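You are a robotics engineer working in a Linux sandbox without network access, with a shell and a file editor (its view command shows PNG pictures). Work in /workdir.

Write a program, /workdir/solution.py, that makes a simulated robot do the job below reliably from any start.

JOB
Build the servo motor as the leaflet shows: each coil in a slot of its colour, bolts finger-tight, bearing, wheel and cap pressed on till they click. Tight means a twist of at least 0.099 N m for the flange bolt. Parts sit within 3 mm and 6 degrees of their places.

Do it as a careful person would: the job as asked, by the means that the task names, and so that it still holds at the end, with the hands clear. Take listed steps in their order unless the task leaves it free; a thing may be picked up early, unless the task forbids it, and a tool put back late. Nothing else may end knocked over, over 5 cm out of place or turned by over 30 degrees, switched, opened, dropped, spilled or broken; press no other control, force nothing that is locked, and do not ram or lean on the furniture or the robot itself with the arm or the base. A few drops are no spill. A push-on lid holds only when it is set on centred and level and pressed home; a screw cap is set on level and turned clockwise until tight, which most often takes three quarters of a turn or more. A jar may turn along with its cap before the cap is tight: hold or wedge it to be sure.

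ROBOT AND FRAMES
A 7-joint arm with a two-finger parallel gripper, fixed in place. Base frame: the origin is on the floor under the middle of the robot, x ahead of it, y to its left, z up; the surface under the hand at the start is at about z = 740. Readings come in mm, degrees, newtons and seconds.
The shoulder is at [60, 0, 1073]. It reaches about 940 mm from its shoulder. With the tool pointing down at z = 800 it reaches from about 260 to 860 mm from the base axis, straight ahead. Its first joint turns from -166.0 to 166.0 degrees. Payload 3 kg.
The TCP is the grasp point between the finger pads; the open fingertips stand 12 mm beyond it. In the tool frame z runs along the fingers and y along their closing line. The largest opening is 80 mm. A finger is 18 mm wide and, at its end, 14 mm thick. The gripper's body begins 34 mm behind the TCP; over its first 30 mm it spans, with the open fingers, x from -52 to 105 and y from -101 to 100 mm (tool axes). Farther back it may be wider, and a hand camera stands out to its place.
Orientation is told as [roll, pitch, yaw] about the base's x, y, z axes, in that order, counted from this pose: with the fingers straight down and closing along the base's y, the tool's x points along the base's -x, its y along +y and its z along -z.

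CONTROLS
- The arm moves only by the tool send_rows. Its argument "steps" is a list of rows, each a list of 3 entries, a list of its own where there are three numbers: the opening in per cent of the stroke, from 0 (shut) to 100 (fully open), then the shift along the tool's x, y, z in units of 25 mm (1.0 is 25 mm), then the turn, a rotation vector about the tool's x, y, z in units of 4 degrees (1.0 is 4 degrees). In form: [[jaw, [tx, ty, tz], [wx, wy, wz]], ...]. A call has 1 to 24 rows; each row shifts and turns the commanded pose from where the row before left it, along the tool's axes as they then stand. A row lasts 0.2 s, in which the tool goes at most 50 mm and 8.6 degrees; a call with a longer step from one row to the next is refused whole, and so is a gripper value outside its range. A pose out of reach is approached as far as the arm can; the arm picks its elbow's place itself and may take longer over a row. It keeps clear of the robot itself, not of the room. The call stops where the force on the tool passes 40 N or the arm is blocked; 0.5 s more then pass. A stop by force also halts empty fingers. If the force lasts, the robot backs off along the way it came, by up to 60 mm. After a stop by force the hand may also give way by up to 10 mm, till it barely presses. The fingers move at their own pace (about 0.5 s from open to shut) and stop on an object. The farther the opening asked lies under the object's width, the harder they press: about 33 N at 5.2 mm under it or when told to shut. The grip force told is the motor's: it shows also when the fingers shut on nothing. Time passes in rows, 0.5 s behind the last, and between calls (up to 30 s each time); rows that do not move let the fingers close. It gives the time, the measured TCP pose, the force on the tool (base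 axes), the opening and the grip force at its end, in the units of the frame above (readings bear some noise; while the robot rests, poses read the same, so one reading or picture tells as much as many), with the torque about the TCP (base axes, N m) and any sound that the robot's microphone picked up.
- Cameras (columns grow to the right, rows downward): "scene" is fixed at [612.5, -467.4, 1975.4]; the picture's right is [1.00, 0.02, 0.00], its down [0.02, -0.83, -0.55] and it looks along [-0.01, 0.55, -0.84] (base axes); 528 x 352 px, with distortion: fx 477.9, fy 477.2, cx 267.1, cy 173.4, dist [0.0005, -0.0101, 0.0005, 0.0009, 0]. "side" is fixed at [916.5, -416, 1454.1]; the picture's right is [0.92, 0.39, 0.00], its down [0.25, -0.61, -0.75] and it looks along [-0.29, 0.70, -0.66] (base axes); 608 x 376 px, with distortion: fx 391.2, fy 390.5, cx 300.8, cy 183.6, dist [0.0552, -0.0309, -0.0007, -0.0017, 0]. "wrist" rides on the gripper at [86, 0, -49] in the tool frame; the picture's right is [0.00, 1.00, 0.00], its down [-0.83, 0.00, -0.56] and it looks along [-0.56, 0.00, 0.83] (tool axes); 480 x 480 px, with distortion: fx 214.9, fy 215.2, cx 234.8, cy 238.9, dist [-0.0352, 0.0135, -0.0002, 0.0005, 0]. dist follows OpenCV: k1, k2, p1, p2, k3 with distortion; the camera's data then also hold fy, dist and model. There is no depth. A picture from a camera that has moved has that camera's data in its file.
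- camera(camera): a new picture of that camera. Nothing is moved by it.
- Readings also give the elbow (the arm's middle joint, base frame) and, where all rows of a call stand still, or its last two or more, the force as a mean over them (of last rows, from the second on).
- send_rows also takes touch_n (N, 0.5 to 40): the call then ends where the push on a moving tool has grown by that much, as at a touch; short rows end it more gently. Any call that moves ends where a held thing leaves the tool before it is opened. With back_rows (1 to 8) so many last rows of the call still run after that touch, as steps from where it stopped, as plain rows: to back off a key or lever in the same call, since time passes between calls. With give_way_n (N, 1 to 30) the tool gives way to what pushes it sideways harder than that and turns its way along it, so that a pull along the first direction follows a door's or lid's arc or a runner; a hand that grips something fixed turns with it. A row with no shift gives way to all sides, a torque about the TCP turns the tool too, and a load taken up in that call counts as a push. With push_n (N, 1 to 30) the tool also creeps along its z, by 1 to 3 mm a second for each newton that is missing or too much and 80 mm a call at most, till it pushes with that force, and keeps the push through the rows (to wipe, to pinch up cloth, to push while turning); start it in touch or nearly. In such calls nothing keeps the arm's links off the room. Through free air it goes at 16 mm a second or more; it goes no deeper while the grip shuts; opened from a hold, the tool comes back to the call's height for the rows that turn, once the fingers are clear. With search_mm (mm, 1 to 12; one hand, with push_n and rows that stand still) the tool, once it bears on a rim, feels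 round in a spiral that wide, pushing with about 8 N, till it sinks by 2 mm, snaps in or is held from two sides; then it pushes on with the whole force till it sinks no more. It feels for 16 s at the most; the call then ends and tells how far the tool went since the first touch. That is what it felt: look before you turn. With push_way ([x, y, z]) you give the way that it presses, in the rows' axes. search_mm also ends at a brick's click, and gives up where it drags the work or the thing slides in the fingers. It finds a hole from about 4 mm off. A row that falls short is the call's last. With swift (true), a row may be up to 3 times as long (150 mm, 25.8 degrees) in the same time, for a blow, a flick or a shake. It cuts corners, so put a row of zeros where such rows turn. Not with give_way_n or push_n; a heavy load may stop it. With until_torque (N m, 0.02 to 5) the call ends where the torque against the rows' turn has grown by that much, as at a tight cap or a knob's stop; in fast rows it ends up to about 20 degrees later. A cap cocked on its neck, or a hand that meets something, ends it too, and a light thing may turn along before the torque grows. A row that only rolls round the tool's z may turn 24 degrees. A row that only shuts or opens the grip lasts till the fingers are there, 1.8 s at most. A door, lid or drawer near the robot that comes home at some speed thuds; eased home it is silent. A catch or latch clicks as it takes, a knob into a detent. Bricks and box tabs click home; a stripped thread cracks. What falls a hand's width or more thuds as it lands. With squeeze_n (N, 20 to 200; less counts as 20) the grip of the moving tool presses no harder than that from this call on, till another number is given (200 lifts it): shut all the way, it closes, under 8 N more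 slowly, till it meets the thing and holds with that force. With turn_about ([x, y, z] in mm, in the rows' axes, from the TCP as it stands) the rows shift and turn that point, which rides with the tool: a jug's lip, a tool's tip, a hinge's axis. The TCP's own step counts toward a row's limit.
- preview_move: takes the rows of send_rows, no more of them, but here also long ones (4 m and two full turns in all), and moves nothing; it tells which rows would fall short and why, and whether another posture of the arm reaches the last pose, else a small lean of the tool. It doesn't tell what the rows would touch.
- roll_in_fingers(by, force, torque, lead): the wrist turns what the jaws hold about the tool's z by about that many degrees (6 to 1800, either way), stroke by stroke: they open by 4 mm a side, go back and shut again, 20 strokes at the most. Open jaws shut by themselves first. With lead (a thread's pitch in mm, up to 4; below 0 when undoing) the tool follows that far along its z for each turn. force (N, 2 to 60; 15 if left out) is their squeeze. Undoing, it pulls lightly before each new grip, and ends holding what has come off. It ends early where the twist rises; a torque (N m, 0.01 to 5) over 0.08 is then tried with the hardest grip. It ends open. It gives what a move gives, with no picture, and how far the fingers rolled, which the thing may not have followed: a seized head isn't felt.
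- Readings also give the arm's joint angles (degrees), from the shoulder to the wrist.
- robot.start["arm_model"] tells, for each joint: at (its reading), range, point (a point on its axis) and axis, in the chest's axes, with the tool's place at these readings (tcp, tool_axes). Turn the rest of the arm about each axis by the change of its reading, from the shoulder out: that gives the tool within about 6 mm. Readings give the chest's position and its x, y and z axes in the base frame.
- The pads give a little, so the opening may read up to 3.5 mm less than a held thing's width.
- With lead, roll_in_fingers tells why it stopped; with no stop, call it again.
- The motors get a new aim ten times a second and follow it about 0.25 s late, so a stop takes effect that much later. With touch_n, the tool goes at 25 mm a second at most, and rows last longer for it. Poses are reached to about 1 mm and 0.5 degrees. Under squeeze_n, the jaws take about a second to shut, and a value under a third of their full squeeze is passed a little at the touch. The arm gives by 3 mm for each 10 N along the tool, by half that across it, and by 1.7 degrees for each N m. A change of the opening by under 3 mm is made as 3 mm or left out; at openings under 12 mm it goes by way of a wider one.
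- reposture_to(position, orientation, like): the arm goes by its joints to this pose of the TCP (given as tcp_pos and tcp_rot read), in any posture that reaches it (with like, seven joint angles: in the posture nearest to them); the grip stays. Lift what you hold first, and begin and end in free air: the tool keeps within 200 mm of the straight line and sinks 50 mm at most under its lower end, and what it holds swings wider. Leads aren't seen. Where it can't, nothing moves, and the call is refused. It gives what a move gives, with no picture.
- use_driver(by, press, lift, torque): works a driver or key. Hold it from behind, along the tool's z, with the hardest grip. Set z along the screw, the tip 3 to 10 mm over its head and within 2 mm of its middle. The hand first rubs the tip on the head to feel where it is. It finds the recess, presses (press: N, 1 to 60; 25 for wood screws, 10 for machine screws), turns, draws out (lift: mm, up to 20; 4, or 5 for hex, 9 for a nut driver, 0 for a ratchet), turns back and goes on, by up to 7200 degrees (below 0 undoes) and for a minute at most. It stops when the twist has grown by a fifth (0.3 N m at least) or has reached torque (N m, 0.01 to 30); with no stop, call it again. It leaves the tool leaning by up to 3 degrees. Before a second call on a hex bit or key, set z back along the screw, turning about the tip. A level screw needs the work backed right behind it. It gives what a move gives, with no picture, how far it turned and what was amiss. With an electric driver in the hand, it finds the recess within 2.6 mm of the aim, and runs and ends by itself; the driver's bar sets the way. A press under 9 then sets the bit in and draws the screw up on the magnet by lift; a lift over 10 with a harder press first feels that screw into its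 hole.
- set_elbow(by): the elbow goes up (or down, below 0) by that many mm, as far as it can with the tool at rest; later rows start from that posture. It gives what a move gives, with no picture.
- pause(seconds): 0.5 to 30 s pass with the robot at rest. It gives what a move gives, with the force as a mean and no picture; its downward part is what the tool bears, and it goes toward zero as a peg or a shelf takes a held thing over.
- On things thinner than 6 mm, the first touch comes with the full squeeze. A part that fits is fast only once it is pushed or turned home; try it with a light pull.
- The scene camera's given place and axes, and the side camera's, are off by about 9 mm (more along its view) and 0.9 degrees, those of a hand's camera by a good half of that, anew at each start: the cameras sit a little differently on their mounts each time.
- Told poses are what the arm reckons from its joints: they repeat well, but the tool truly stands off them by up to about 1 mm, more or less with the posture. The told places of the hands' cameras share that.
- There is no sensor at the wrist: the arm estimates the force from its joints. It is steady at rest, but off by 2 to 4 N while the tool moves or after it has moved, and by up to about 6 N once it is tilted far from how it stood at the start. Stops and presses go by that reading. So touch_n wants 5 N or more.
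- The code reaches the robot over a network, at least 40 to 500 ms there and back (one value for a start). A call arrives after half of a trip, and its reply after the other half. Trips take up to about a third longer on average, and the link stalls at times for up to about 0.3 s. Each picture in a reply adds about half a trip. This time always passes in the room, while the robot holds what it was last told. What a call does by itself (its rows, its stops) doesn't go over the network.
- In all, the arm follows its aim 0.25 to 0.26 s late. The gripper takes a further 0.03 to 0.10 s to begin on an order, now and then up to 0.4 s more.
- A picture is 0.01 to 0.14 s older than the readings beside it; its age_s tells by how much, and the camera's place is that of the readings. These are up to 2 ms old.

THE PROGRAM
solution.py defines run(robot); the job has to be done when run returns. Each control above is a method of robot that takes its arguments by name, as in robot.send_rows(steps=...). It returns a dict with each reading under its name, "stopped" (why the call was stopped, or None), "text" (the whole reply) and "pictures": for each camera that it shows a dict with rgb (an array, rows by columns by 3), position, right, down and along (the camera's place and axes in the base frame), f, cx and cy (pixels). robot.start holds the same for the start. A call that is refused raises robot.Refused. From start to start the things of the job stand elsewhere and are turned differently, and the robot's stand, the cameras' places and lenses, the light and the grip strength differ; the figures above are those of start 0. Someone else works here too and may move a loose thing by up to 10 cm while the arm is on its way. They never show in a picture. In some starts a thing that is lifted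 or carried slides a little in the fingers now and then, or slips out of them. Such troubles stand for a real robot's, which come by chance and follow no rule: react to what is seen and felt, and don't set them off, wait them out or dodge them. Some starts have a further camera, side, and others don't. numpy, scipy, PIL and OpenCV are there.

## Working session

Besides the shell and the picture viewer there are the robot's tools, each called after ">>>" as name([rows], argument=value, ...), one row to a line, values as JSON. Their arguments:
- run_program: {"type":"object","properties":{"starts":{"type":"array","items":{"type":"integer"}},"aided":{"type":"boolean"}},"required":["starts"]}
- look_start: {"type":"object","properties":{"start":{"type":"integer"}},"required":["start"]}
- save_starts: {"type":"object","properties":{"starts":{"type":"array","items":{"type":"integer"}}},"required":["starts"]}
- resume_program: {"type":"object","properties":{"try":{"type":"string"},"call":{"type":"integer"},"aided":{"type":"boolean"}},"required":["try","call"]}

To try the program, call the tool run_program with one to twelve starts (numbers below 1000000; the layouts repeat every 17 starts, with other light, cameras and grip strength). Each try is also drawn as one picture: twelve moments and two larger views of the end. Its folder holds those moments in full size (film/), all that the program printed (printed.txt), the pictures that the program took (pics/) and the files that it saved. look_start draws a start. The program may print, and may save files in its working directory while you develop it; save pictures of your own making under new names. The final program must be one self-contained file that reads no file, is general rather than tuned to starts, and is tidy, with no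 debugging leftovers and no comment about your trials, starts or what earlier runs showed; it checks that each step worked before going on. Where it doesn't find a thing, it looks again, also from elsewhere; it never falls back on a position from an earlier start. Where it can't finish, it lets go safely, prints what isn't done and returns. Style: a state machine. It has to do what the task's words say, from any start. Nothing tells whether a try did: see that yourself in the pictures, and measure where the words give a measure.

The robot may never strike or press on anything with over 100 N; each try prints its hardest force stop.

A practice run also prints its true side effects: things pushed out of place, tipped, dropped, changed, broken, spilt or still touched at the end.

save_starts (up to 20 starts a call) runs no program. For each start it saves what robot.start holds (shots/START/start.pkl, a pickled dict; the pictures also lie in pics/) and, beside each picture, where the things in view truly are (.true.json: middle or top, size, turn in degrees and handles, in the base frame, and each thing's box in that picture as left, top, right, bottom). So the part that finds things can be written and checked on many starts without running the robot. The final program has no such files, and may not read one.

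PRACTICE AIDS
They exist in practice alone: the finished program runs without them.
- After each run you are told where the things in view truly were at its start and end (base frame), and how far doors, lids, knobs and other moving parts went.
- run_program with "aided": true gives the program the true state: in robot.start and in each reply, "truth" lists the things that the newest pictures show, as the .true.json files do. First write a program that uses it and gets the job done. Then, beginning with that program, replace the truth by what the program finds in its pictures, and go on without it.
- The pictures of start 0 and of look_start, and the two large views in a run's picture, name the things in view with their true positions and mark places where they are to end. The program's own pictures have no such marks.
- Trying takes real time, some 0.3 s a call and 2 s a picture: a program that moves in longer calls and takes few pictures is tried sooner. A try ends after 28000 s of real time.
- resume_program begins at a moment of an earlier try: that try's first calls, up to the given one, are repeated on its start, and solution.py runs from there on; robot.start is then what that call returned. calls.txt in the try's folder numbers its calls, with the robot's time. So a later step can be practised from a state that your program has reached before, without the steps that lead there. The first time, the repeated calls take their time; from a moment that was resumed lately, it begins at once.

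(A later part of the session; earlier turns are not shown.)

```bash
cd /workdir && cat src/m_job.py
```

```text
# ------------------------------------------------------------------------------------------------------------ the job

Step = namedtuple('Step', 'model level entry push clicks')
"""A part's foot is at 'level' over the bench when it is home, and clear of the motor at 'entry'."""
STEPS = ([Step(COILS[colour], 52, 116, 10, False) for colour in (RED, YELLOW, BLUE) for _ in range(3)]
         + [Step(RING, 108, 117, 8, False), Step(ROTOR, 16, 125, 10, False), Step(BEARING, 126, 160, 30, True),
            Step(REAR, 91.5, 160, 12, False)] + [Step(BOLT, 91, 133, 8, False)] * 4
         + [Step(WHEEL, 148, 161, 26, True), Step(CAP, 128.5, 160, 28, True)])
SLOT_RADIUS, MOTOR_LEVELS = 37.7, (126, 108, 48)
BOLT_TORQUES, BOLT_LEAD, BOLT_HOME = (0.2, 0.2, 0.2, 0.2, 0.14, 0.14), 1.25, 82.5
PATIENCE, AWKWARD = 16, 28.0
Target = namedtuple('Target', 'goals extras entry push home')
"""Poses to bring a part to, their costs, the level that it is lowered from, the push, and whether it is home there."""


class Trouble(Exception):
    """A move has not gone as planned."""


class Job:
    """The state machine. Each state is a method that gives the next one."""

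    def __init__(self, robot):
        self.start, self.arm, self.planner = robot.start, Arm(robot), Planner(Kinematics(robot.start))
        self.bench = Bench(self.planner.kinematics.shoulder * [1, 1, 0] + TABLE * Z)
        self.steps, self.slots, self.loose_bolts = list(STEPS), [], []
        self.part = self.hold = self.plan = self.target = self.clue = self.stroke = None
        self.views, self.sight, self.seated = [], np.zeros(3), False
        self.attempts, self.rounds, self.mishaps, self.sweeps, self.failures = 0, 0, 0, 0, Counter()

    def run(self):
        state = self.survey
        while state:
            try:
                state = state()
            except (Trouble, self.arm.robot.Refused):
                self.mishaps += 1
                state = self.recover if self.mishaps < 4 * PATIENCE else self.report

    # Moving and looking

    def others(self):
        return self.bench.things(self.part)

    def obstacles(self):
        return self.bench.things() if self.hold is None else self.others()

    def watch_load(self):
        if self.hold is not None:
            self.part.pose = self.arm.pose @ self.hold
            if self.arm.opening <= self.plan.grip.width - 5:
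                raise Trouble

    def travel(self, stop):
        arm = self.arm
        load = np.zeros((0, 3)) if self.hold is None else carry(self.hold, self.part.model.shell[::12])
        for _ in range(4):
            postures, poses = self.planner.route(arm.joints, arm.pose, stop, arm.opening, load, self.obstacles())
            arm.follow(poses[1:])
            self.watch_load()
            if 'force' in arm.stopped:
                raise Trouble
            move, spin = difference(poses, arm.pose)
            planned = postures[np.argmin(length(move) + 6 * length(spin))]
            drift, here = abs(arm.joints - planned).max(), arm.pose
            if drift > (25 if arm.is_at(stop.pose, 8) else 8):
                for joints in np.linspace(arm.joints, planned, int(drift / 33) + 2)[1:]:
                    arm.reposture(here, joints)
                    self.watch_load()
            if arm.is_at(stop.pose, 8):
                return
        raise Trouble

    def beside(self, stop, tool):
        """The stop at another pose of the tool, near a known one."""
        return stop._replace(pose=tool, joints=self.planner.kinematics.solve(tool[None], stop.joints, False)[0][0])

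    def look_at(self, points, things, distance, count=1, eyes=()):
        """New views of the points from different sides."""
        views = []
        for _ in range(count):
            stop = self.planner.viewpoint(points, self.bench.things(), things, self.arm.joints, distance,
                                          [*eyes, *(view.eye for view in views)])
            if stop:
                self.arm.jaw = 100.0
                self.travel(stop)
                views.append(self.arm.look())
        return views

    def look_at_thing(self, thing, count=1, eyes=()):
        points = carry(thing.pose, thing.model.shell[::len(thing.model.shell) // 30])
        return self.look_at(points, self.bench.things(thing), 125 + thing.model.radius, count, eyes)

    def look_around(self, place):
        points = place * [1, 1, 0] + 100 * heading(spread(0, 360, 30)) + (TABLE + 10) * Z
        return self.look_at(points, self.bench.things(), 260, 4)

    def look_at_motor(self, count):
        housing = self.bench.the(HOUSING)
        return self.look_at(carry(housing.pose, 56 * heading(spread(0, 360, 20)) + 96 * Z), [housing], 200, count)

    def look_for(self, model, clue):
        """Looks for missing parts around a clue, or else all over the bench; and for those of a model on the motor."""
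        bench, motor = self.bench, self.bench.the(HOUSING).pose[:3, 3]
        clue = None if clue is None else clue * [1, 1, 0] + TABLE * Z
        bench.take_stock(self.sweep() if clue is None else self.look_around(clue), self.wanted(), clue)
        views = []
        for level in MOTOR_LEVELS * int(clue is None or length(clue - motor) < 130):
            if self.missing(model):
                views = views or self.look_at_motor(4)
                bench.find(bench.stack(views, motor + level * Z), views, model, 1)

    def sweep(self):
        """Views of the whole bench: outward in one arc, and straight down in a wider one."""
        scene, angles = View(self.start['pictures']['scene']), np.arange(-150, 151, 5.0)
        places = self.bench.base + heading(angles)[:, None] * np.arange(300, 900, 20.0)[:, None]
        mat = angles[(sample(classify(scene.rgb), scene.project(places)[0])[..., MAT] > 128).mean(1) > 0.25]
        low, high = np.array([mat.min(), mat.max()]) + (0, 9, -9)[self.sweeps % 3]
        self.sweeps += 1
        inner = turn(Z, spread(low, high, 28)[::-1]) @ shift(390, 0, 275) @ DOWN
        outer = turn(Z, spread(low, high, 19)) @ shift(690, 0, 300) @ pose(np.c_[-Y, -X, -Z]) @ inverse(CAMERA_MOUNT)
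        poses, views = shift(self.bench.base) @ np.concatenate([inner, outer]), []
        self.arm.jaw = 100.0
        for tool, cost, joints in zip(poses, *self.planner.appraise(poses, 80, self.bench.things(), 10.0, False)):
            if np.isfinite(cost):
                self.travel(Stop(tool, joints, 80, cost))
                views.append(self.arm.look())
        return views

    def measure_in_hand(self, view):
        """Finds how the part sits in the fingers, about as expected or slid, and tells how well the view shows that."""
        model, axes, others, expected = self.part.model, self.arm.pose[:3, :3], self.others(), self.arm.pose @ self.hold
        steady, slid = Thing(model, expected), Thing(model, expected)
        fit(steady, [view], others, (1, 0.3, 1, 1, 1.5, 1), axes=axes)
        doubt = ((4, 0.4, 4, 1, 3, 1) if model is BOLT else (6, 2.5, 6, 5, 12, 3) if model in COILS.values()
                 else (6, 0.4, 6, 1.5, 12, 1.5))
        grope(slid, [view], others, doubt, axes, rounds=7)
        fit(slid, [view], others, doubt, axes=axes, prior=aligned(model, expected, slid.pose))
        steady.score, slid.score = (rate(trial, [view], others) or 0 for trial in (steady, slid))
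        best = slid if slid.score > (1.1 + 0.025 * length(slid.middle - steady.middle)) * steady.score + 0.05 else steady
        self.part.pose = aligned(model, best.pose, expected)
        self.hold = inverse(self.arm.pose) @ self.part.pose
        return best.score

    # Where parts go

    def seats(self):
        """The free places in the motor for the part of this step."""
        step, housing = self.steps[0], self.bench.the(HOUSING).pose
        if step.model is BOLT:
            holes = self.bench.the(REAR).pose @ shift(LUG_PLACES)
            seats = shift(holes[:, :3, 3] * [1, 1, 0] + (TABLE + step.level) * Z)
        elif step.model in COILS.values():
            angles = np.array([angle for angle, colour in self.slots if COILS[colour] is step.model], float)
            seats = housing @ turn(Z, angles) @ shift(SLOT_RADIUS, 0, step.level)
        else:
            seats = housing[None] @ shift(step.level * Z)
        taken = [thing.pose[:2, 3] for thing in self.bench.fitted if thing.model is step.model]
        return np.array([seat for seat in seats if all(length(seat[:2, 3] - place) > 12 for place in taken)])

    def home(self):
        """Where the hand takes the part of this step. A bolt is let go when it is well into its hole."""
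        step = self.steps[0]
        short = np.array([17.0, 21, 24, 27]) if step.model is BOLT else np.zeros(1)
        goals = (self.seats()[:, None] @ turns_of(step.model)).reshape(-1, 4, 4)
        return Target((shift(short[:, None] * Z)[:, None] @ goals).reshape(-1, 4, 4),
                      np.repeat(0.25 * (short - short[0]), len(goals)), TABLE + step.entry, step.push, True)

    def resting_places(self):
        """Where the part may be put down to be gripped anew, the most useful first."""
        model, stand = self.part.model, self.bench.the(STAND)
        spots = shift(self.bench.free_spots(self.part))[:, None] @ turn(Z, np.arange(0, 360, 30))
        if model is ROTOR and stand and (self.part.tilt > 8 or self.hold is not None):
            yield Target(stand.pose @ shift(6 * Z) @ turns_of(model), 0, TABLE + 43, 8, False)
        ups = {BOLT: [[(1, 0, 0.08), (-1, 0, 0.08)]], ROTOR: [[X, -X]], CAP: [[Z], [X, -X]]}.get(model, [[Z]])
        for group in ups + [RESTS[model][0][1:]] * (model in COILS.values()):
            goals = (spots[:, :, None] @ np.array([resting(model, up) for up in group])).reshape(-1, 4, 4)
            outward = (goals[:, :3, 2] * unit((goals[:, :3, 3] - self.bench.base) * [1, 1, 0])).sum(1)
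            yield Target(goals, 8 * (outward - outward.min()), None, 0, False)

    # States

    def survey(self):
        """Looks over the bench and finds the motor, and what stands tall around it."""
        if self.sweeps == 3:
            return self.finish
        self.views = self.sweep()
        self.arm.mount = Calibration(self.views).mount
        self.bench.find_fixtures(self.views)
        self.bench.take_stock(self.views, Counter([ROTOR]))
        return self.study if self.bench.the(HOUSING) else self.survey

    def study(self):
        """Looks at the motor from all round, learns from it how the camera sits, and finds its slots and the parts."""
        bench, housing = self.bench, self.bench.the(HOUSING)
        close = self.look_at_motor(5)
        views = self.views + close
        calibration = Calibration(views)
        bench.find_fixtures(views)
        housing = bench.the(HOUSING)
        if housing is None or len(close) < 3:
            return self.survey
        housing.pose = shift(housing.pose[:3, 3]) @ turn(Z, bearing_of(housing.pose[:3, 0]))
        grope(housing, close, bench.things(housing), (4, 4, 2, 0.01, 0.01, 3), rounds=7)
        fit(housing, close, bench.things(housing), (4, 4, 2, 0.01, 0.01, 3))
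        calibration.anchor(housing, close, bench.things(housing))
        self.arm.mount = calibration.mount
        for thing in bench.things(housing):
            fit(thing, best_views(thing, views, bench.things(thing)), bench.things(thing), (3, 3, 1.5, 0.01, 0.01, 2))
        self.slots = read_slots(housing, close, bench.things(housing))
        bench.take_stock(views, self.wanted())
        return self.choose

    def wanted(self):
        return Counter(step.model for step in self.steps)

    def missing(self, model):
        return self.wanted()[model] > sum(thing.model is model for thing in self.bench.loose)

    def choose(self):
        """Takes up the next step of the leaflet, with the handiest of its parts."""
        self.part = self.hold = None
        self.attempts, self.rounds = self.attempts + 1, self.rounds + 1
        if self.attempts > PATIENCE or self.rounds > 8 * PATIENCE:
            return self.finish
        if self.loose_bolts and not self.wanted()[BOLT]:
            return self.tighten
        if not self.steps:
            return self.finish
        parts = [thing for thing in self.bench.loose if thing.model is self.steps[0].model]
        if not parts:
            return self.search
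        self.part = min(parts, key=lambda thing: 500 * self.failures[thing] - 500 * thing.score
                        + length(thing.middle - self.bench.base))
        return self.inspect

    def search(self):
        """Looks for missing parts: around where one was last seen, or else all over the bench."""
        clue, self.clue = self.clue, None
        self.look_for(self.steps[0].model, clue)
        return self.choose

    def lose(self):
        """Notes that the part is not where it was thought to be."""
        self.bench.loose.remove(self.part)
        self.clue, self.part, self.hold = self.part.middle, None, None
        return self.search

    def inspect(self):
        """Takes a close look at the part."""
        self.views = self.look_at_thing(self.part, 1 if self.part.tilt < 8 else 2)
        if (self.bench.confirm(self.part, self.views) or 0) < 0.8 * PLAUSIBLE:
            self.bench.mistakes.append(self.part)
            return self.lose
        return self.prepare

    def prepare(self):
        """Plans to take the part to the motor, or else to where it can be gripped better, or to clear its way."""
        part, others, wanted = self.part, self.others(), self.part.model is self.steps[0].model
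        unsure = part.model is BOLT and self.bench.leans(part) and self.attempts < PATIENCE / 2
        for self.target in [self.home()] * int(wanted and not unsure) + list(self.resting_places()):
            self.plan = self.planner.plan(part, *self.target[:2], others, self.target.home)
            if self.plan:
                break
        ease = AWKWARD - 2 * self.attempts - (self.plan.grip.cost + self.plan.pick.cost if self.plan else np.inf)
        if ease < 0 and part.middle[2] < TABLE + 26 and (self.attempts % 3 or not self.plan):
            self.stroke = self.planner.rake(part, others)
            if self.stroke and gaps(part.middle[None], others, 60.0)[0] < 60:
                return self.rake
        if self.plan:
            return self.approach
        self.failures[part] += 1
        neighbours = [thing for thing in self.bench.loose if thing.model is not part.model
                      and length(thing.middle - part.middle) < thing.model.radius + 100]
        if wanted and neighbours and self.failures[part] > 1:
            self.part = min(neighbours, key=lambda thing: length(thing.middle - part.middle) + 99 * self.failures[thing])
            return self.inspect
        return self.choose

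    def rake(self):
        """Draws a part that is hemmed in into the open with the shut fingers."""
        arm, (stop, way) = self.arm, self.stroke
        arm.open_to(0)
        self.travel(self.beside(stop, stop.pose @ shift(0, 0, -STAND_OFF)))
        if arm.creep(stop.pose) or arm.is_at(stop.pose, 2.5):
            arm.follow(line(arm.pose, shift(way) @ stop.pose, 5.0), touch_n=14.0)
            arm.move(shift(-3 * unit(way)) @ arm.pose)
        arm.move(arm.pose @ shift(0, 0, -STAND_OFF), 15.0)
        return self.lose

    def approach(self):
        """Brings the open hand before the part, and makes sure that the part is still there."""
        part, pick, expected = self.part, self.plan.pick, self.part.pose
        self.arm.jaw = max(pick.opening, 50) / 0.8
        self.travel(self.beside(pick, pick.pose @ shift(0, 0, -STAND_OFF)))
        view = self.arm.look()
        self.views.append(view)
        self.bench.confirm(part, self.views)
        score = rate(part, [view], self.others())
        if score is not None and score < 0.6 * PLAUSIBLE:
            return self.lose
        tool = aligned(part.model, part.pose, expected) @ inverse(expected) @ pick.pose
        move, spin = difference(pick.pose, tool)
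        if max(length(move), length(spin) / 2) > 3:
            return self.prepare if len(self.views) < 5 else self.choose
        self.plan = self.plan._replace(pick=pick._replace(pose=tool))
        return self.grasp

    def grasp(self):
        """Closes in on the part, shuts the fingers on it and lifts it."""
        arm, part, pick, grip = self.arm, self.part, self.plan.pick, self.plan.grip
        arm.open_to(pick.opening)
        arm.clicked = self.seated = False
        if any(arm.creep(pick.pose) or arm.is_at(pick.pose, 2.5) for _ in range(2)):
            arm.open_to(0)
        if not -4.5 < arm.opening - grip.width < 2.5:
            arm.open_to(pick.opening)
            arm.move(pick.pose @ shift(0, 0, -STAND_OFF), 15.0)
            return self.lose
        self.hold = squared(aligned(part.model, inverse(arm.pose) @ part.pose, inverse(grip.pose)), grip)
        arm.move(shift(60 * Z) @ arm.pose, 15.0)
        self.watch_load()
        return self.carry if self.measure_in_hand(arm.look()) > 0.6 * PLAUSIBLE else self.put_back

    def aim(self):
        """Chooses the best goal for the part as it now sits in the fingers, and tells whether there is one."""
        grip = self.plan.grip._replace(pose=inverse(self.hold))
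        goal, place = self.planner.places(grip, *self.target[:2], self.others(), self.arm.joints)
        if np.isfinite(place.cost):
            self.plan = self.plan._replace(goal=goal, place=place)
        return np.isfinite(place.cost)

    def above(self, height):
        """The tool's pose that holds the part so much higher than where it is to be lowered from."""
        goal = self.plan.goal
        return shift((height + (self.target.entry - goal[2, 3] if self.target.entry else 12)) * Z) @ self.plan.place.pose

    def carry(self):
        """Takes the part to just over its goal, and checks there how it sits in the fingers."""
        for looks in range(4):
            if not self.aim() and self.target.home:
                return self.put_back
            if looks and self.arm.is_at(self.above(22), 5):
                break
            self.travel(self.beside(self.plan.place, self.above(22)))
            view = self.arm.look()
            self.measure_in_hand(view)
            self.sight = self.sighting(view)
        return self.insert

    def sighting(self, view):
        """How far from where it was reckoned the hand's camera now sees that which takes the part."""
        guide = self.bench.the({BEARING: ROTOR, REAR: ROTOR, BOLT: REAR, WHEEL: REAR, CAP: REAR}.get(self.part.model,
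                                                                                                    HOUSING))
        if not self.target.home or guide is None:
            return np.zeros(3)
        seen = Thing(guide.model, guide.pose)
        fit(seen, [view], self.bench.things(guide), (0.5, 0.5, 0.3, 0.01, 0.01, 0.1))
        return (seen.middle - guide.middle) * [1, 1, 0]

    def put_back(self):
        """Finds a place to put the part down, as it cannot go on with this grip; if need be, the one it came from."""
        self.failures[self.part] += 1
        for self.target in self.resting_places():
            if self.aim():
                return self.carry
        origin = self.plan.pick._replace(opening=self.plan.grip.width + 6)
        self.plan = self.plan._replace(goal=origin.pose @ self.hold, place=origin)
        self.target = Target(self.plan.goal[None], 0, None, 0, False)
        return self.carry

    def insert(self):
        """Lowers the part by feel, and presses it home."""
        arm, target, model = self.arm, self.target, self.part.model
        entry, place = shift(self.sight) @ self.above(0), shift(self.sight) @ self.plan.place.pose
        if target.home and model in (BEARING, REAR):
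            tip = carry(self.bench.the(ROTOR).pose, ROTOR.height * Z[None])[0]
            entry = shift((tip - self.plan.goal[:3, 3]) * [1, 1, 0]) @ entry
        arm.move(shift(6 * Z) @ entry, 15.0)
        arm.move(entry)
        rest, tries = arm.force, self.failures[self.part]
        clicks, within = target.home and self.steps[0].clicks, 4.0 if model is BOLT else 2.0

        def short():
            self.watch_load()
            return arm.pose[2, 3] - place[2, 3]

        arm.creep(shift((-2.5 if target.push else -8) * Z) @ place, 7.0)
        if clicks:
            arm.press(target.push, (3, 5)[tries % 2] if short() > 4 and (tries or model is WHEEL) else None)
        for search in (None, 3, 5):
            if target.push and not clicks and short() > within - 0.6:
                arm.press(target.push, search)
        self.seated = (short() < within and length((arm.pose - place)[:2, 3]) < 7) or (clicks and arm.clicked)
        arm.unload(rest)
        if self.seated or not target.push:
            return self.release
        self.failures[self.part] += 1
        arm.move(shift((entry[2, 3] + 22 - arm.pose[2, 3]) * Z) @ arm.pose, 12.0)
        self.watch_load()
        return self.carry if self.failures[self.part] % 4 and target.home else self.put_back

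    def release(self):
        """Lets go of the part and draws back."""
        arm = self.arm
        self.watch_load()
        arm.open_to(self.plan.place.opening)
        self.hold = None
        if self.part.model is BOLT:
            arm.open_to(24)
        arm.move(arm.pose @ shift(0, 0, -25), 10.0)
        arm.jaw = max(arm.jaw, 70.0)
        arm.move(arm.pose @ shift(0, 0, 25 - STAND_OFF))
        return self.check if self.target.home else self.choose

    def check(self):
        """Makes sure that the part sits in its place: it is seen there, or it was felt there and is nowhere else."""
        part, others, clicks = self.part, self.others(), self.steps[0].clicks
        seat = min(self.seats(), key=lambda seat: length(seat[:3, 3] - part.pose[:3, 3]))
        seat, self.views = aligned(part.model, seat, part.pose), [self.arm.look()]
        part.pose = seat
        for more in (part.model in (ROTOR, BEARING, REAR, BOLT) or not self.seated, 2):
            self.views += self.look_at_thing(part, more, [view.eye for view in self.views])
            part.pose, doubt = seat, (1, 1, 1, 1.5, 1.5, 1.5)
            grope(part, self.views, others, doubt)
            fit(part, self.views, others, doubt, prior=aligned(part.model, seat, part.pose))
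            move, spin = difference(aligned(part.model, seat, part.pose), part.pose)
            part.score = rate(part, self.views, others) or 0
            seen = part.score > 1.3 * PLAUSIBLE and length(move) < 4 and length(spin) < 6
            if seen:
                break
        if not seen or part.model not in (ROTOR, REAR):
            part.pose = seat
        if not seen and not (clicks and self.arm.clicked):
            self.bench.loose.remove(part)
            self.bench.fitted.append(part)
            try:
                self.look_for(part.model, part.middle)
            finally:
                self.bench.fitted.remove(part)
            if not self.seated or not self.missing(part.model):
                return self.choose
            self.bench.loose.append(part)
        return self.push_home if clicks and not self.arm.clicked else self.accept

    def push_home(self):
        """Presses with the fingertips on a part that has not clicked while it was held."""
        arm, part = self.arm, self.part
        grip = Grip(shift(0, 0, part.model.height + FINGERTIP) @ DOWN, 14, 0, True)
        _, stop = self.planner.places(grip, part.pose @ turns_of(part.model), 0, self.others(), arm.joints)
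        arm.jaw = 15 / 0.8
        self.travel(self.beside(stop, shift(40 * Z) @ stop.pose))
        arm.creep(shift(-3 * Z) @ stop.pose)
        arm.press(30)
        if not arm.clicked:
            arm.move(shift(-2 * Z) @ arm.pose)
        home = arm.clicked or abs(arm.pose[2, 3] - stop.pose[2, 3]) < 2
        arm.move(shift(55 * Z) @ arm.pose, 15.0)
        return self.accept if home else self.choose

    def accept(self):
        """Ticks off the step."""
        bench, part = self.bench, self.part
        bench.loose.remove(part)
        bench.fitted.append(part)
        if part.model in (BEARING, REAR):
            bench.the(ROTOR).pose = self.straightened(bench.the(ROTOR), self.views)
        self.loose_bolts += [part] * (part.model is BOLT)
        self.steps.pop(0)
        self.attempts = 0
        return self.choose

    def straightened(self, rotor, views):
        """The pose of the rotor once something has been pressed onto it."""
        seen = Thing(ROTOR, rotor.pose)
        grope(seen, views, self.bench.things(rotor), (1, 1, 0.3, 1, 1, 0.1))
        fit(seen, views, self.bench.things(rotor), (1, 1, 0.3, 1, 1, 0.1))
        return seen.pose

    def tighten(self):
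        """Turns a bolt in with the fingers till it is down and tight."""
        arm, bolt = self.arm, self.loose_bolts[0]
        goals = shift(bolt.pose[:3, 3]) @ turns_of(BOLT)
        _, stop = self.planner.places(HEAD_GRIP, goals, 0, self.bench.things(bolt), arm.joints)
        arm.jaw = 26 / 0.8
        self.travel(self.beside(stop, shift(40 * Z) @ stop.pose))
        arm.creep(stop.pose)
        arm.open_to(0)
        there, tight, rolled = abs(arm.opening - HEAD_GRIP.width) < 5, False, 0.0
        thread = bolt.pose[2, 3] - TABLE - BOLT_HOME
        for torque in BOLT_TORQUES * int(there):
            rolled += arm.roll(1800, torque, BOLT_LEAD)
            depth = min(rolled / 360 * BOLT_LEAD, thread)
            tight = 'twist' in arm.stopped and (depth > thread - 3 or torque < BOLT_TORQUES[0])
            if tight:
                break
            arm.creep(pose(arm.pose[:3, :3], stop.pose[:3, 3] - depth * Z))
        arm.open_to(26)
        arm.move(shift(45 * Z) @ arm.pose, 15.0)
        self.loose_bolts.pop(0)
        if not there:
            self.bench.fitted.remove(bolt)
            self.steps.insert(0, next(step for step in STEPS if step.model is BOLT))
            return self.choose
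        bolt.pose = shift(*bolt.pose[:2, 3], TABLE + BOLT_HOME)
        self.loose_bolts += [bolt] * (not tight)
        self.attempts = 0 if tight else self.attempts + 2
        return self.choose

    def recover(self):
        """Gets clear after a mishap. A part that is still held is put down, and any other is looked for again."""
        arm, carried = self.arm, self.hold is not None
        held = carried and arm.opening > self.plan.grip.width - 5
        self.attempts += 1
        if held and self.attempts > PATIENCE:
            arm.creep(shift((TABLE - arm.pose[2, 3]) * Z) @ arm.pose)
            held = False
        if not held:
            self.hold = None
            arm.open_to(max(arm.opening + 12, 30))
        arm.move(shift(40 * Z) @ arm.pose, 15.0)
        if held:
            return self.put_back
        if not self.slots:
            return self.survey
        if carried and self.target.home and length((self.part.pose - self.plan.goal)[:2, 3]) < 12:
            return self.check
        return self.lose if self.part in self.bench.loose else self.choose

    def finish(self):
        """Takes the hand out of the way."""
        self.arm.move(shift(60 * Z) @ self.arm.pose)
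        return self.report

    def report(self):
        """Tells what is left to do."""
        left = [f'{count} x {model.name}' for model, count in self.wanted().items()]
        left += [f'tightening {len(self.loose_bolts)} x bolt'] * bool(self.loose_bolts)
        print('Not done: ' + ', '.join(left) if left else 'The motor is built.')


def run(robot):
    Job(robot).run()
```

```bash
cd /workdir && cat src/l_arm.py src/z_dev.py
```

```text
# ------------------------------------------------------------------------------------------------------------ the arm

class Arm:
    """The robot's controls, in terms of poses."""

    def __init__(self, robot):
        self.robot, self.mount, self.jaw, self.clicked = robot, CAMERA_MOUNT, 100.0, False
        self.read(robot.start)

    def read(self, reply, asked=None):
        """Takes in a reply. Rows go on from the motors' aim, which is reckoned from poses asked for and measured."""
        self.pose = pose(Rotation.from_euler('xyz', reply['tcp_rot'], degrees=True).as_matrix(), reply['tcp_pos']) @ DOWN
        self.joints, self.force = np.array(reply['joint angles']), np.array(reply['contact_force'])
        self.opening, self.stopped = reply['grip_width'], reply.get('stopped') or ''
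        self.clicked |= any(sound in str(reply.get('heard')) for sound in ('snap', 'click'))
        if asked is None or self.stopped or not self.is_at(asked, 1.6):
            self.aim, self.samples = self.pose, 1
        else:
            self.samples = min(self.samples + 1, 4)
            self.aim = nudge(asked, *np.divide(difference(asked, self.pose), self.samples))

    def row(self, step=np.eye(4)):
        return [float(self.jaw), (step[:3, 3] / 25).tolist(), (rotation_vector(step[:3, :3]) / 4).tolist()]

    def follow(self, poses, **options):
        """Goes through the poses, and tells whether the tool got to the last."""
        for i in range(0, len(poses), 23):
            some = poses[i:i + 23]
            rows = [self.row(step) for step in inverse(np.concatenate([self.aim[None], some[:-1]])) @ some]
            self.read(self.robot.send_rows(steps=rows + [self.row()], **options), some[-1])
            if self.stopped or not self.is_at(some[-1]):
                return False
        return True

    def move(self, goal, step=30.0):
        return self.follow(line(self.pose, goal, step, 6.0))

    def creep(self, goal, touch=8.0, gentle=12.0):
        """Goes straight to the goal, over the last stretch very slowly, unless it touches something."""
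        whole = max(length(difference(self.pose, goal)[0]), 1e-3)
        near = nudge(self.pose, *np.multiply(difference(self.pose, goal), max(0.0, 1 - gentle / whole)))
        return self.follow(np.concatenate([line(self.pose, near, 12.0, 4.0), line(near, goal, 2.5)]), touch_n=touch)

    def is_at(self, goal, within=4.0):
        move, spin = difference(self.pose, goal)
        return length(move) < within and length(spin) < within

    def open_to(self, opening):
        self.jaw = min(opening / 0.8, 100.0)
        self.read(self.robot.send_rows(steps=[self.row()]), self.aim)

    def press(self, force, search=None):
        options = {'search_mm': search} if search else {}
        self.read(self.robot.send_rows(steps=[self.row()] * 8, push_n=force, push_way=(-self.pose[2, :3]).tolist(),
                                       **options))

    def unload(self, rest):
        """Rises till the tool bears on nothing harder than it did at rest."""
        for _ in range(4):
            push = self.force[2] - rest[2]
            if push > 3.5:
                self.move(shift(0.3 * push * Z) @ self.aim)

    def reposture(self, goal, joints):
        angles = Rotation.from_matrix((goal @ DOWN)[:3, :3]).as_euler('xyz', degrees=True)
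        try:
            self.read(self.robot.reposture_to(position=goal[:3, 3].tolist(), orientation=angles.tolist(),
                                              like=joints.tolist()))
        except self.robot.Refused:
            pass

    def roll(self, angle, torque, lead):
        """Turns what is between the fingers, and tells how far they rolled."""
        reply = self.robot.roll_in_fingers(by=angle, force=40, torque=torque, lead=lead)
        self.read(reply)
        self.jaw = self.opening / 0.8
        return reply['fingers rolled']

    def look(self):
        view = View(self.robot.camera(camera='wrist')['pictures']['wrist'], self.pose, self.opening)
        view.mount(self.mount)
        return view


# ---- development logging
import pickle,time,traceback,resource
np.set_printoptions(suppress=True,linewidth=250,precision=1)
LOG=open('log.txt','w');DATA=dict(pics=[],states=[]);T0=time.time()
def log(*a): print(*a,file=LOG,flush=True)
class Spy:
    def __init__(s,r): s.r=r;s.start=r.start;s.Refused=r.Refused;s.t=0;s.n=0;s.job=None
    def __getattr__(s,name):
        def call(**k):
            s.n+=1
            try: d=getattr(s.r,name)(**k)
            except s.r.Refused as e: log('   REFUSED',name,e);raise
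            s.t=d.get('time') or s.t;J=s.job
            if name=='camera':
                p=dict(d['pictures']['wrist']);p['rgb']=cv2.imencode('.png',np.ascontiguousarray(p['rgb']))[1];p.update(tool=J.arm.pose,w=J.arm.opening,state=len(DATA['states'])-1,truth=d.get('truth'),hold=J.hold)
                DATA['pics'].append(p);e=''
                if J.part is not None and d.get('truth'):
                    c=[x for x in d['truth'] if J.part.model.name in x['name']];m=J.part.middle if J.hold is None else carry(J.arm.pose@J.hold,J.part.model.middle[None])[0]
                    if c: x=min(c,key=lambda x:length(m-x['centre']));e=f"true {x['centre']} yaw{x['yaw']} tilt{x['tilt']}"
                log('   pic',len(DATA['pics'])-1,e)
            else:
                extra=[l for l in d['text'].split('\n') if 'joints allow' not in l and not l.startswith(('time','tcp_','contact_f','moment','grip_w','grasp_f','joint a','elbow','chest','stops so','mean f'))]
                o={a:b for a,b in k.items() if a not in('steps','push_way','position','orientation','like')}
                log(f"   #{s.n} t{s.t:.0f} {name[:4]}{len(k.get('steps',[])) or ''}",o or '',np.array(d['tcp_pos']),'F',np.array(d['contact_force']),'w',d['grip_width'],' | '.join(extra)[:500 if name[:4]=='roll' else 200])
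                if 'heard' in d['text'] and not DATA.get('k'): DATA['k']=1;log('   keys',list(d),d.get('heard'))
            return d
        return call
def spy_state(name):
    f=getattr(Job,name)
    def g(s):
        p=s.part
        DATA['states'].append(dict(name=name,mount=s.arm.mount,slots=s.slots,steps=len(s.steps),hold=s.hold,part=p and (p.model.name,p.pose),**{k:[(t.model.name,t.pose,t.score) for t in getattr(s.bench,k)] for k in('fixed','loose','fitted')}))
        log(f'{name.upper()} [{len(DATA["states"])-1}]',*((p.model.name,p.middle,f'yaw{bearing_of(p.pose[:3,0]):.1f} tilt{p.tilt:.1f} s{p.score or 0:.2f}') if p else ()),f'real{time.time()-T0:.0f} cpu{time.process_time():.0f}')
        try: r=f(s)
        except Trouble: log('  TROUBLE',traceback.format_exc().strip().split('\n')[-4:-2]);raise
        if name in('study','search'): log('  ',*(f'{t.model.name}{t.middle.round()}t{t.tilt:.0f}s{t.score:.2f}' for t in s.bench.loose+s.bench.fixed[:1]),s.slots[:3] if name=='study' else '')
        if name=='prepare' and s.plan: P=s.plan;log(f'   plan home={s.target.home} w{P.grip.width} grip{P.grip.cost:.1f} pick{P.pick.cost:.1f}/{angle_between(P.pick.pose[:3,2],-Z):.0f} open{P.pick.opening:.0f} place{P.place.cost:.1f}/{angle_between(P.place.pose[:3,2],-Z):.0f}',P.goal[:3,3])
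        if name=='carry' and r.__name__=='insert': log('   goal',s.plan.goal[:3,3],'sight',s.sight)
        if name=='check' and p: log('   checked',DATA.get('fit'),f'tilt{p.tilt:.1f} yaw{bearing_of(p.pose[:3,0]):.1f} s{p.score or 0:.2f}')
        return r
    g.__name__=name;setattr(Job,name,g)
for n in 'survey study choose search inspect prepare approach grasp carry put_back insert release check tighten recover finish'.split(): spy_state(n)
def _m(s,view,f=Job.measure_in_hand):
    b=s.part.pose=s.arm.pose@s.hold;r=f(s,view);R=s.arm.pose[:3,:3];c=shift(s.part.model.middle);m,w=difference(b@c,s.part.pose@c)
    log('   inhand',m@R,w@R,f's{r:.2f}',s.part.middle,f'tilt{s.part.tilt:.1f}');return r
Job.measure_in_hand=_m
def _c(s,t,v,f=Bench.confirm):
    a=t.middle;r=f(s,t,v)
    if len(v)<4: log('   confirm',t.model.name,t.middle-a,f'tilt{t.tilt:.0f}',r and round(r,2))
    return r
Bench.confirm=_c
def _r(t,v,o,f=rate):
    DATA['fit']=(t.middle,round(float(t.tilt),1));return f(t,v,o)
rate=_r
def skip(J):
    f=Job.finish
    def finish(s):
        if s.slots and s.attempts>PATIENCE and (s.steps or s.loose_bolts) and DATA.setdefault('skips',0)<2 and not (s.steps and s.steps[0].model in (ROTOR,REAR)):
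            DATA['skips']+=1;log('SKIP');(s.loose_bolts if s.loose_bolts and not s.wanted()[BOLT] else s.steps).pop(0);s.attempts=0;return s.choose
        return f(s)
    Job.finish=finish
def run(robot):
    S=Spy(robot);J=S.job=Job(S)
    DEV(J)
    try: J.run()
    except Exception: log(traceback.format_exc());print(traceback.format_exc()[-600:])
    log('END t',S.t,'mem',resource.getrusage(0).ru_maxrss//1000,'cpu',time.process_time())
    DATA['start']=robot.start;pickle.dump(DATA,open('log.pkl','wb'))
def DEV(J): pass
```

```bash
cd /workdir && cat src/i_world.py src/j_grips.py
```

```text
# ---------------------------------------------------------------------------------------------------------- the bench

def directions(count):
    """Directions spread evenly over all ways."""
    level = spread(-1, 1, 2 / count)
    return heading(137.508 * np.arange(len(level))) * np.sqrt(1 - level ** 2)[:, None] + level[:, None] * Z


def frozen(rows):
    return tuple(tuple(float(v) for v in row) for row in unit(np.array(rows, float)))


STANDING = frozen([Z])
ANYHOW = frozen(directions(110))
LEANING = frozen([(np.sin(a), 0, np.cos(a)) for a in np.radians(np.arange(15, 166, 15))])
RESTS = {HOUSING: [STANDING], TRAY: [STANDING], RACK: [STANDING], POST: [STANDING], STAND: [STANDING],
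         LEAFLET: [frozen([Y])], REAR: [STANDING], RING: [STANDING, LEANING[:3]], BEARING: [STANDING, LEANING[:6]],
         WHEEL: [STANDING, LEANING[:6]], CAP: [frozen([Z, X]), LEANING[:5]],
         ROTOR: [frozen([Z, X, (1, 0, 0.41), (1, 0, -0.36)])],
         BOLT: [frozen([(1, 0, 0.08), -Z]), frozen([(1, 0, -0.3), (1, 0, 0.4)])],
         **{coil: [frozen([Z, X, -X, (0.35, 1, 0), (0.35, -1, 0)]), ANYHOW] for coil in COILS.values()}}
"""For each model, which of its directions may point up: first as it rests by itself, then as it may lean."""
FIXTURES = {HOUSING: 1, LEAFLET: 1, TRAY: 1, RACK: 1, STAND: 1, POST: 4}
AROUND_BOLT = np.concatenate([grid([0], [-13, 13], spread(0, 44, 8)), grid([0], [-17, 17], [52]), grid([0], [0], [-9, 68])])
PLAUSIBLE = 0.25
RANGE, REACH = 1080.0, 980.0


def overlap(thing, others):
    """The share of a thing that lies within any of the others or under the bench's top."""
    points = carry(thing.pose, thing.model.points - 1.5 * thing.model.normals)
    return np.any([other.distance(points, 1.0) < 0 for other in others] + [points[:, 2] < TABLE - 3], 0).mean()


class Bench:
    """What stands where."""

    def __init__(self, base):
        self.base, self.fixed, self.loose, self.fitted = base, [], [], []
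        self.outline, self.bare, self.mistakes = None, None, []

    def the(self, model):
        return next((thing for thing in self.things() if thing.model is model), None)

    def things(self, *but):
        return [thing for thing in self.fixed + self.fitted + self.loose if thing not in but]

    def margin(self, points):
        """How far points are inside the bench's edge."""
        return -self.outline.distance(points * [1, 1, 0])

    @staticmethod
    def ground(places, things):
        """The places, set on top of whichever of the things stands there."""
        eye = places.mean(0) + 1e5 * Z
        rays, out = unit(places * [1, 1, 0] + TABLE * Z - eye), places * [1, 1, 0] + TABLE * Z
        for thing in things:
            out[:, 2] = np.maximum(out[:, 2], eye[2] + rays[:, 2] * thing.cast(eye, rays))
        return out

    def trace_outline(self, views):
        stack = Stack(views, [], shift(self.base), (2 * RANGE, 2 * RANGE))
        patches, _ = ndimage.label(ndimage.binary_opening(stack.level(0)[..., MAT] > 128, np.ones((5, 5))))
        patch = patches == 1 + np.bincount(patches.ravel())[1:].argmax()
        self.bare = stack.places((ndimage.distance_transform_edt(patch) * CELL > 40)
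                                 & (np.indices(patch.shape) % 8 == 0).all(0))
        mat = stack.places(patch)
        mat = mat[length(mat - self.base) < RANGE, :2].astype(np.float32)
        self.outline = Prism(cv2.approxPolyDP(cv2.convexHull(mat), 4, True)[:, 0], -1e4, 1e4, MAT)

    def stack(self, views, around):
        """The views laid over each other above the whole bench, or else around a place and from its level up."""
        if around is not None:
            return Stack(views, self.things(), shift(around), (440, 440))
        middle, sides, angle = cv2.minAreaRect(self.outline.corners[:, :2].astype(np.float32))
        return Stack(views, self.things(), shift(*middle, TABLE) @ turn(Z, angle), np.add(sides, 80))

    def supports(self, *but):
        return self.things(self.the(LEAFLET), *but)

    def seeds(self, stack, model):
        """Places on the bench over which the model's middle might be."""
        loose = np.max([stack.level(k)[..., LOOSE] for k in (1, 4) + (27,) * (model is ROTOR)], 0) > 110
        colour = next((c for c in COLOUR_NAMES if c in model.colours), None)
        if colour is not None:
            loose = np.max([stack.level(k)[..., colour] for k in (2, 6, 11, 15, 18)], 0) > 100
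        within = 24 if colour is not None else 30 if model is RING else 6
        places = stack.places(cv2.distanceTransform(np.uint8(~loose), cv2.DIST_L2, 3) * CELL < within)
        places = places[::2 if model.radius > 100 else 1]
        places = places[self.margin(places) > (-150 if model is LEAFLET else 0)]
        places = places[length(places - self.base) < (RANGE + 150 if model is LEAFLET else REACH)]
        places = places[gaps(places, [thing for thing in self.fixed if thing.model is LEAFLET], 9.0) > 3]
        places = self.ground(places, self.supports()) if len(places) else places
        return places[abs(places[:, 2] - stack.frame[2, 3] - 7.5) < 8.5]

    def is_borne(self, thing):
        """Whether a thing has something under it."""
        points = carry(thing.pose, thing.model.shell[::3])
        return (points - self.ground(points, self.supports(thing)))[:, 2].min() < 5

    def candidates(self, stack, views, model, count):
        """Poses of the model that the stack suggests, on the mat or on something, fitted to the views and rated."""
        seeds, others, out = self.seeds(stack, model), self.things(), []
        raised = seeds[:, 2] > stack.frame[2, 3] + 1
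        for (tier, ups), some in itertools.product(enumerate(RESTS[model]), (seeds[~raised], seeds[raised])):
            found = stack.search(model, ups, some[::3 if ups is ANYHOW else 1]) if len(some) else []
            for thing in itertools.islice((thing for thing in found if overlap(thing, others) < 0.3), count):
                seen = best_views(thing, views, others)
                doubt = (3, 3, 2, 10, 10, 10) if tier else (3, 3, 1, 0.01, 0.01, 10)
                grope(thing, seen[:4], others, doubt)
                fit(thing, seen, others, doubt)
                thing.score = (rate(thing, seen, others) or 0) * (0.93 if tier else 1)
                if model is BOLT and thing.score > 0.6 * PLAUSIBLE:
                    thing.score += 0.15 * stack.share(MAT, carry(levelled(thing), AROUND_BOLT)) ** 2
                    thing.score -= 0.7 * max(rate(Thing(model, thing.pose @ shift(along * Z)), seen, others) or 0
                                             for along in (-60, 60))
                thing.score -= 0.1 * sum(model is other.model and length(thing.middle - other.middle) < 15
                                         for other in self.mistakes)
                out += [thing] * int(model in FIXTURES or self.is_borne(thing))
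        return sorted(out, key=lambda thing: -thing.score)

    def find(self, stack, views, model, wanted):
        """Adds up to so many things of a model to the bench, and tells how many."""
        found = 0
        for thing in self.candidates(stack, views, model, 4 + 2 * wanted):
            if found < wanted and thing.score > 0.9 * PLAUSIBLE and overlap(thing, self.things()) < 0.12:
                found += 1
                (self.fixed if model in FIXTURES else self.loose).append(thing)
                if model not in FIXTURES and model is not BOLT:
                    self.confirm(thing, best_views(thing, views, self.things(thing)))
        return found

    def find_fixtures(self, views):
        """Begins afresh, with the things that stay where they are."""
        self.fixed, self.loose = [], []
        self.trace_outline(views)
        stack = self.stack(views, None)
        for model, count in FIXTURES.items():
            self.find(stack, views, model, count)

    def rested(self, thing, eye):
        """The nearest pose in which a thing would rest by itself, on the same line of sight."""
        at, ground = levelled(thing), self.ground(thing.middle[None], self.supports(*self.loose))[0, 2]
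        up = max(RESTS[thing.model][0], key=lambda up: at[2, :3] @ up)
        level = shift(thing.middle) @ upright(at[:3, :3] @ up) @ shift(-thing.middle) @ at
        drop, sight = carry(level, thing.model.shell)[:, 2].min() - ground, unit(eye - thing.middle)
        return shift(-drop * sight / max(sight[2], 0.5)) @ level

    def leans(self, thing):
        move, spin = difference(levelled(thing), self.rested(thing, thing.middle + Z))
        return length(spin) > 3 or abs(move[2]) > 3

    def confirm(self, thing, views):
        """Fits a loose thing to new views, at rest and freely, and tells how well they bear it out.

        It is not likely to reach into other things, nor to lean where there is nothing to lean on.
        """
        others, model = self.things(thing), thing.model

        def trial(start, doubt, worth):
            out = Thing(model, start)
            grope(out, views, others, doubt)
            fit(out, views, others, doubt)
            out.score, points = rate(out, views, others), carry(out.pose, model.shell)
            room = gaps(points, others, 9.0).min()
            worth *= 1 - 0.5 * ramp(-min(room, points[:, 2].min() - TABLE), 1.5, 4.5)
            return worth * (out.score or 0) * (0.7 if room > 6 and self.leans(out) else 1), out

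        def best():
            return max(trials, key=lambda pair: pair[0])[1]

        def turned(start, axis, angle):
            return start @ shift(model.middle) @ turn(axis, angle) @ shift(-model.middle)

        if not views:
            return None
        flips = [] if thing.tilt < 8 or model in (RING, BEARING, WHEEL) else [X, Y, Z] if model.period else [X]
        starts = [thing.pose] + [turned(thing.pose, axis, 180) for axis in flips]
        trials = [trial(start, (3, 3, 3, 7, 7, 8), 0.96 if i else 1.0) for i, start in enumerate(starts)]
        trials += [trial(self.rested(guess, views[-1].eye), (4, 4, 0.1, 0.1, 0.1, 8), 1.15) for guess in (thing, best())]
        if self.leans(best()) or (best().score or 0) < 1.5 * PLAUSIBLE:
            trials += [trial(turned(start, way, 14), (4, 4, 4, 9, 9, 12), 0.95) for start in starts for way in (X, Y, -X, -Y)]
            trials += [trial(self.rested(best(), views[-1].eye), (4, 4, 0.1, 0.1, 0.1, 8), 1.15)]
        if (best().score or 0) > 0.8 * PLAUSIBLE:
            thing.pose, thing.score = best().pose, best().score
        return best().score

    def take_stock(self, views, wanted, around=None):
        """Strikes the loose things that the views do not bear out, and looks in them for all that are missing."""
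        for thing in list(self.loose):
            close = [view for view in best_views(thing, views, self.things(thing), 4)
                     if length(view.eye - thing.middle) < 420]
            if len(close) > 1 and (self.confirm(thing, close) or 1) < 0.7 * PLAUSIBLE:
                self.loose.remove(thing)
        for group in ([REAR, CAP, RING, ROTOR, *COILS.values()], [BEARING, WHEEL, BOLT]):
            found = True
            while found:
                missing = wanted - Counter(thing.model for thing in self.loose)
                models = [model for model in group if missing[model]]
                stack = self.stack(views, around) if models else None
                found = sum(self.find(stack, views, model, missing[model]) for model in models)

    def free_spots(self, thing, count=3):
        """Places of bare mat with room all round, within easy reach and not far from a thing."""
        room = self.margin(self.bare)
        for other in self.things(thing):
            for level in (2, 30):
                room = np.minimum(room, other.distance(self.bare + level * Z, 150.0))
        off = abs(length(self.bare - self.base) - 530)
        worth = np.minimum(room, 110) - 0.15 * off - np.maximum(off - 110, 0) - 0.04 * length(self.bare - thing.middle)
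        spots = []
        for _ in range(count):
            spots.append(self.bare[worth.argmax()])
            worth[length(self.bare - spots[-1]) < 70] = -np.inf
        return np.array(spots)


def read_slots(housing, views, others):
    """The directions of the nine slots in the housing's axes, and their colours, from the marks on its rim."""
    angles = np.arange(360)
    points = carry(housing.pose, 56 * heading(angles) + 91.3 * Z)
    total, weight = np.zeros((360, 3)), np.full((360, 1), 1e-12)
    for view in views:
        pixels, depth = view.project(points)
        worth = (view.sees(points, [housing, *others]) / depth ** 3)[:, None]
        total, weight = total + worth * sample(view.features()[0], pixels)[:, :3], weight + worth
    marks = ndimage.uniform_filter1d(total / weight, 13, 0, mode='wrap')
    slots = max((angles[phase::40] for phase in range(0, 40, 10)), key=lambda slots: marks[slots].max(1).sum())
    _, shares = linear_sum_assignment(np.repeat(marks[slots], 3, 1), maximize=True)
    return list(zip(slots, shares // 3))


# -------------------------------------------------------------------------------------------------- ways to hold things

Grip = namedtuple('Grip', 'pose width cost final')
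"""The tool's pose in a model's axes and the width between the pads. A final grip will do for fitting the part."""


def dip(tilt):
    """How far the fingers of a tilted tool reach below its grasp point."""
    return FINGERTIP * abs(np.cos(np.radians(tilt))) + 9 * abs(np.sin(np.radians(tilt)))


def pinch(frame, width, tilt, x, z, cost, final=False, flips=(0,)):
    """Grips that close along a frame's y. They come down its z, or from its x side by so much tilt."""
    return [Grip(frame @ shift(x, 0, z) @ turn(Y, tilt) @ DOWN @ turn(Z, flip), width, cost, final) for flip in flips]


def top_grips(width, level, frames=(np.eye(4),), limit=45, cost=0.0):
    """Grips from above whose fingertips end at a level."""
    return [grip for frame in frames for tilt in (0, 10, -10, 20, -20, 30, -30, 40, -40, 50, -50)
            for grip in pinch(frame, width, tilt, 0, level + dip(tilt), cost + (tilt / 15) ** 2, abs(tilt) <= limit)]


def side_grips(width, levels, tilts, beyond, frames=(np.eye(4),), cost=0.0, final=False):
    """Grips from the side whose fingertips reach so far beyond the frame's z axis."""
    return [grip for frame in frames for level in levels for tilt in tilts for i, depth in enumerate(beyond)
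            for grip in pinch(frame, width, tilt, dip(90 - tilt) - depth, level, cost + 2 * i, final, (0, 180))]


def coil_grips():
    radial, across = [turn(Z, 90), turn(Z, -90)], [shift(6, 0, 0), shift(6, 0, 0) @ turn(Z, 180)]
    lengthwise = [shift(2, 0, 29) @ turn(X, side) @ turn(Y, spin) for side in (90, -90) for spin in (0, 180)]
    return (top_grips(21, 46, radial, limit=20) + top_grips(21, 49, radial, limit=0, cost=4)
            + side_grips(21, (46, 30), (40, 50, 60, 75, 90, 110, 130, 155, 180), (6, 2, 0, -2), radial, cost=8)
            + top_grips(30, 44, across, limit=-1, cost=16)
            + side_grips(30, (46, 30), (35, 50, 70, 90, 130), (8, 4), across, cost=20)
            + side_grips(61, (0,), (45, 67, 90, 113, 135), (6,), lengthwise, cost=22))


def bolt_grips():
    """Best is the shank held aslant, with the fingers just clear of the flange and of the bench."""
    lying = inverse(resting(BOLT, (1, 0, 0.08))) @ turn(Z, np.array([90, -90]))
    out = (side_grips(8, (34, 24), (75, 90, 110, 130), (4, 2.5, 1), cost=7)
           + side_grips(15, (54,), (35, 45, 65, 90, 115), (5, 3, -2.5), cost=14)
           + top_grips(57, 1.3, lying, limit=-1, cost=9))
    for tilt in (40, 47, 55, 63):
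        sine, cosine = np.sin(np.radians(tilt)), np.cos(np.radians(tilt))
        for cost, depth in enumerate((5, 3.5, 2)):
            x = dip(90 - tilt) - depth
            level = 45.5 - (9 + (7 - x) * cosine) / sine
            out += pinch(np.eye(4), 8, tilt, x, level, 2 * cost + ((tilt - 47) / 12) ** 2, True, (0, 180))
    return out


@functools.lru_cache(maxsize=None)
def grips_for(model):
    if model in COILS.values():
        grips = coil_grips()
    else:
        grips = {RING: top_grips(13.5, 5, [shift(0, 33.75, 0), shift(0, -33.75, 0)], limit=30),
                 ROTOR: top_grips(12, 110) + side_grips(50, (62, 68), (45, 52, 60, 75, 90), (9,), cost=8)
                 + side_grips(50, (62, 55), (110, 130, 145), (9, 4), cost=12),
                 BEARING: top_grips(32, 2.5), WHEEL: top_grips(28, 2.5), BOLT: bolt_grips(),
                 REAR: top_grips(44, 40, turn(Z, np.arange(0, 90, 15))),
                 CAP: top_grips(52, 12) + side_grips(52, (20,), (45, 60, 90, 120, 135, 180), (9,), cost=12)}[model]
    return [grip for grip in grips if model.distance(carry(grip.pose, PALM_POINTS)).min() > 3]


HEAD_GRIP = Grip(shift(0, 0, 62) @ DOWN, 14, 0, True)


def skews_for(model, final):
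    """By how much the hand may lean across its pads and twist about the upright, for them to set the thing straight."""
    if model in COILS.values():
        return grid((0, 6, -6, 12, -12), (0,) if final else (0, 15, -15))
    if model is BOLT:
        return grid((0,), (0, 15, -15) + (() if final else (30, -30, 45, -45)))
    return np.zeros((1, 2))
```

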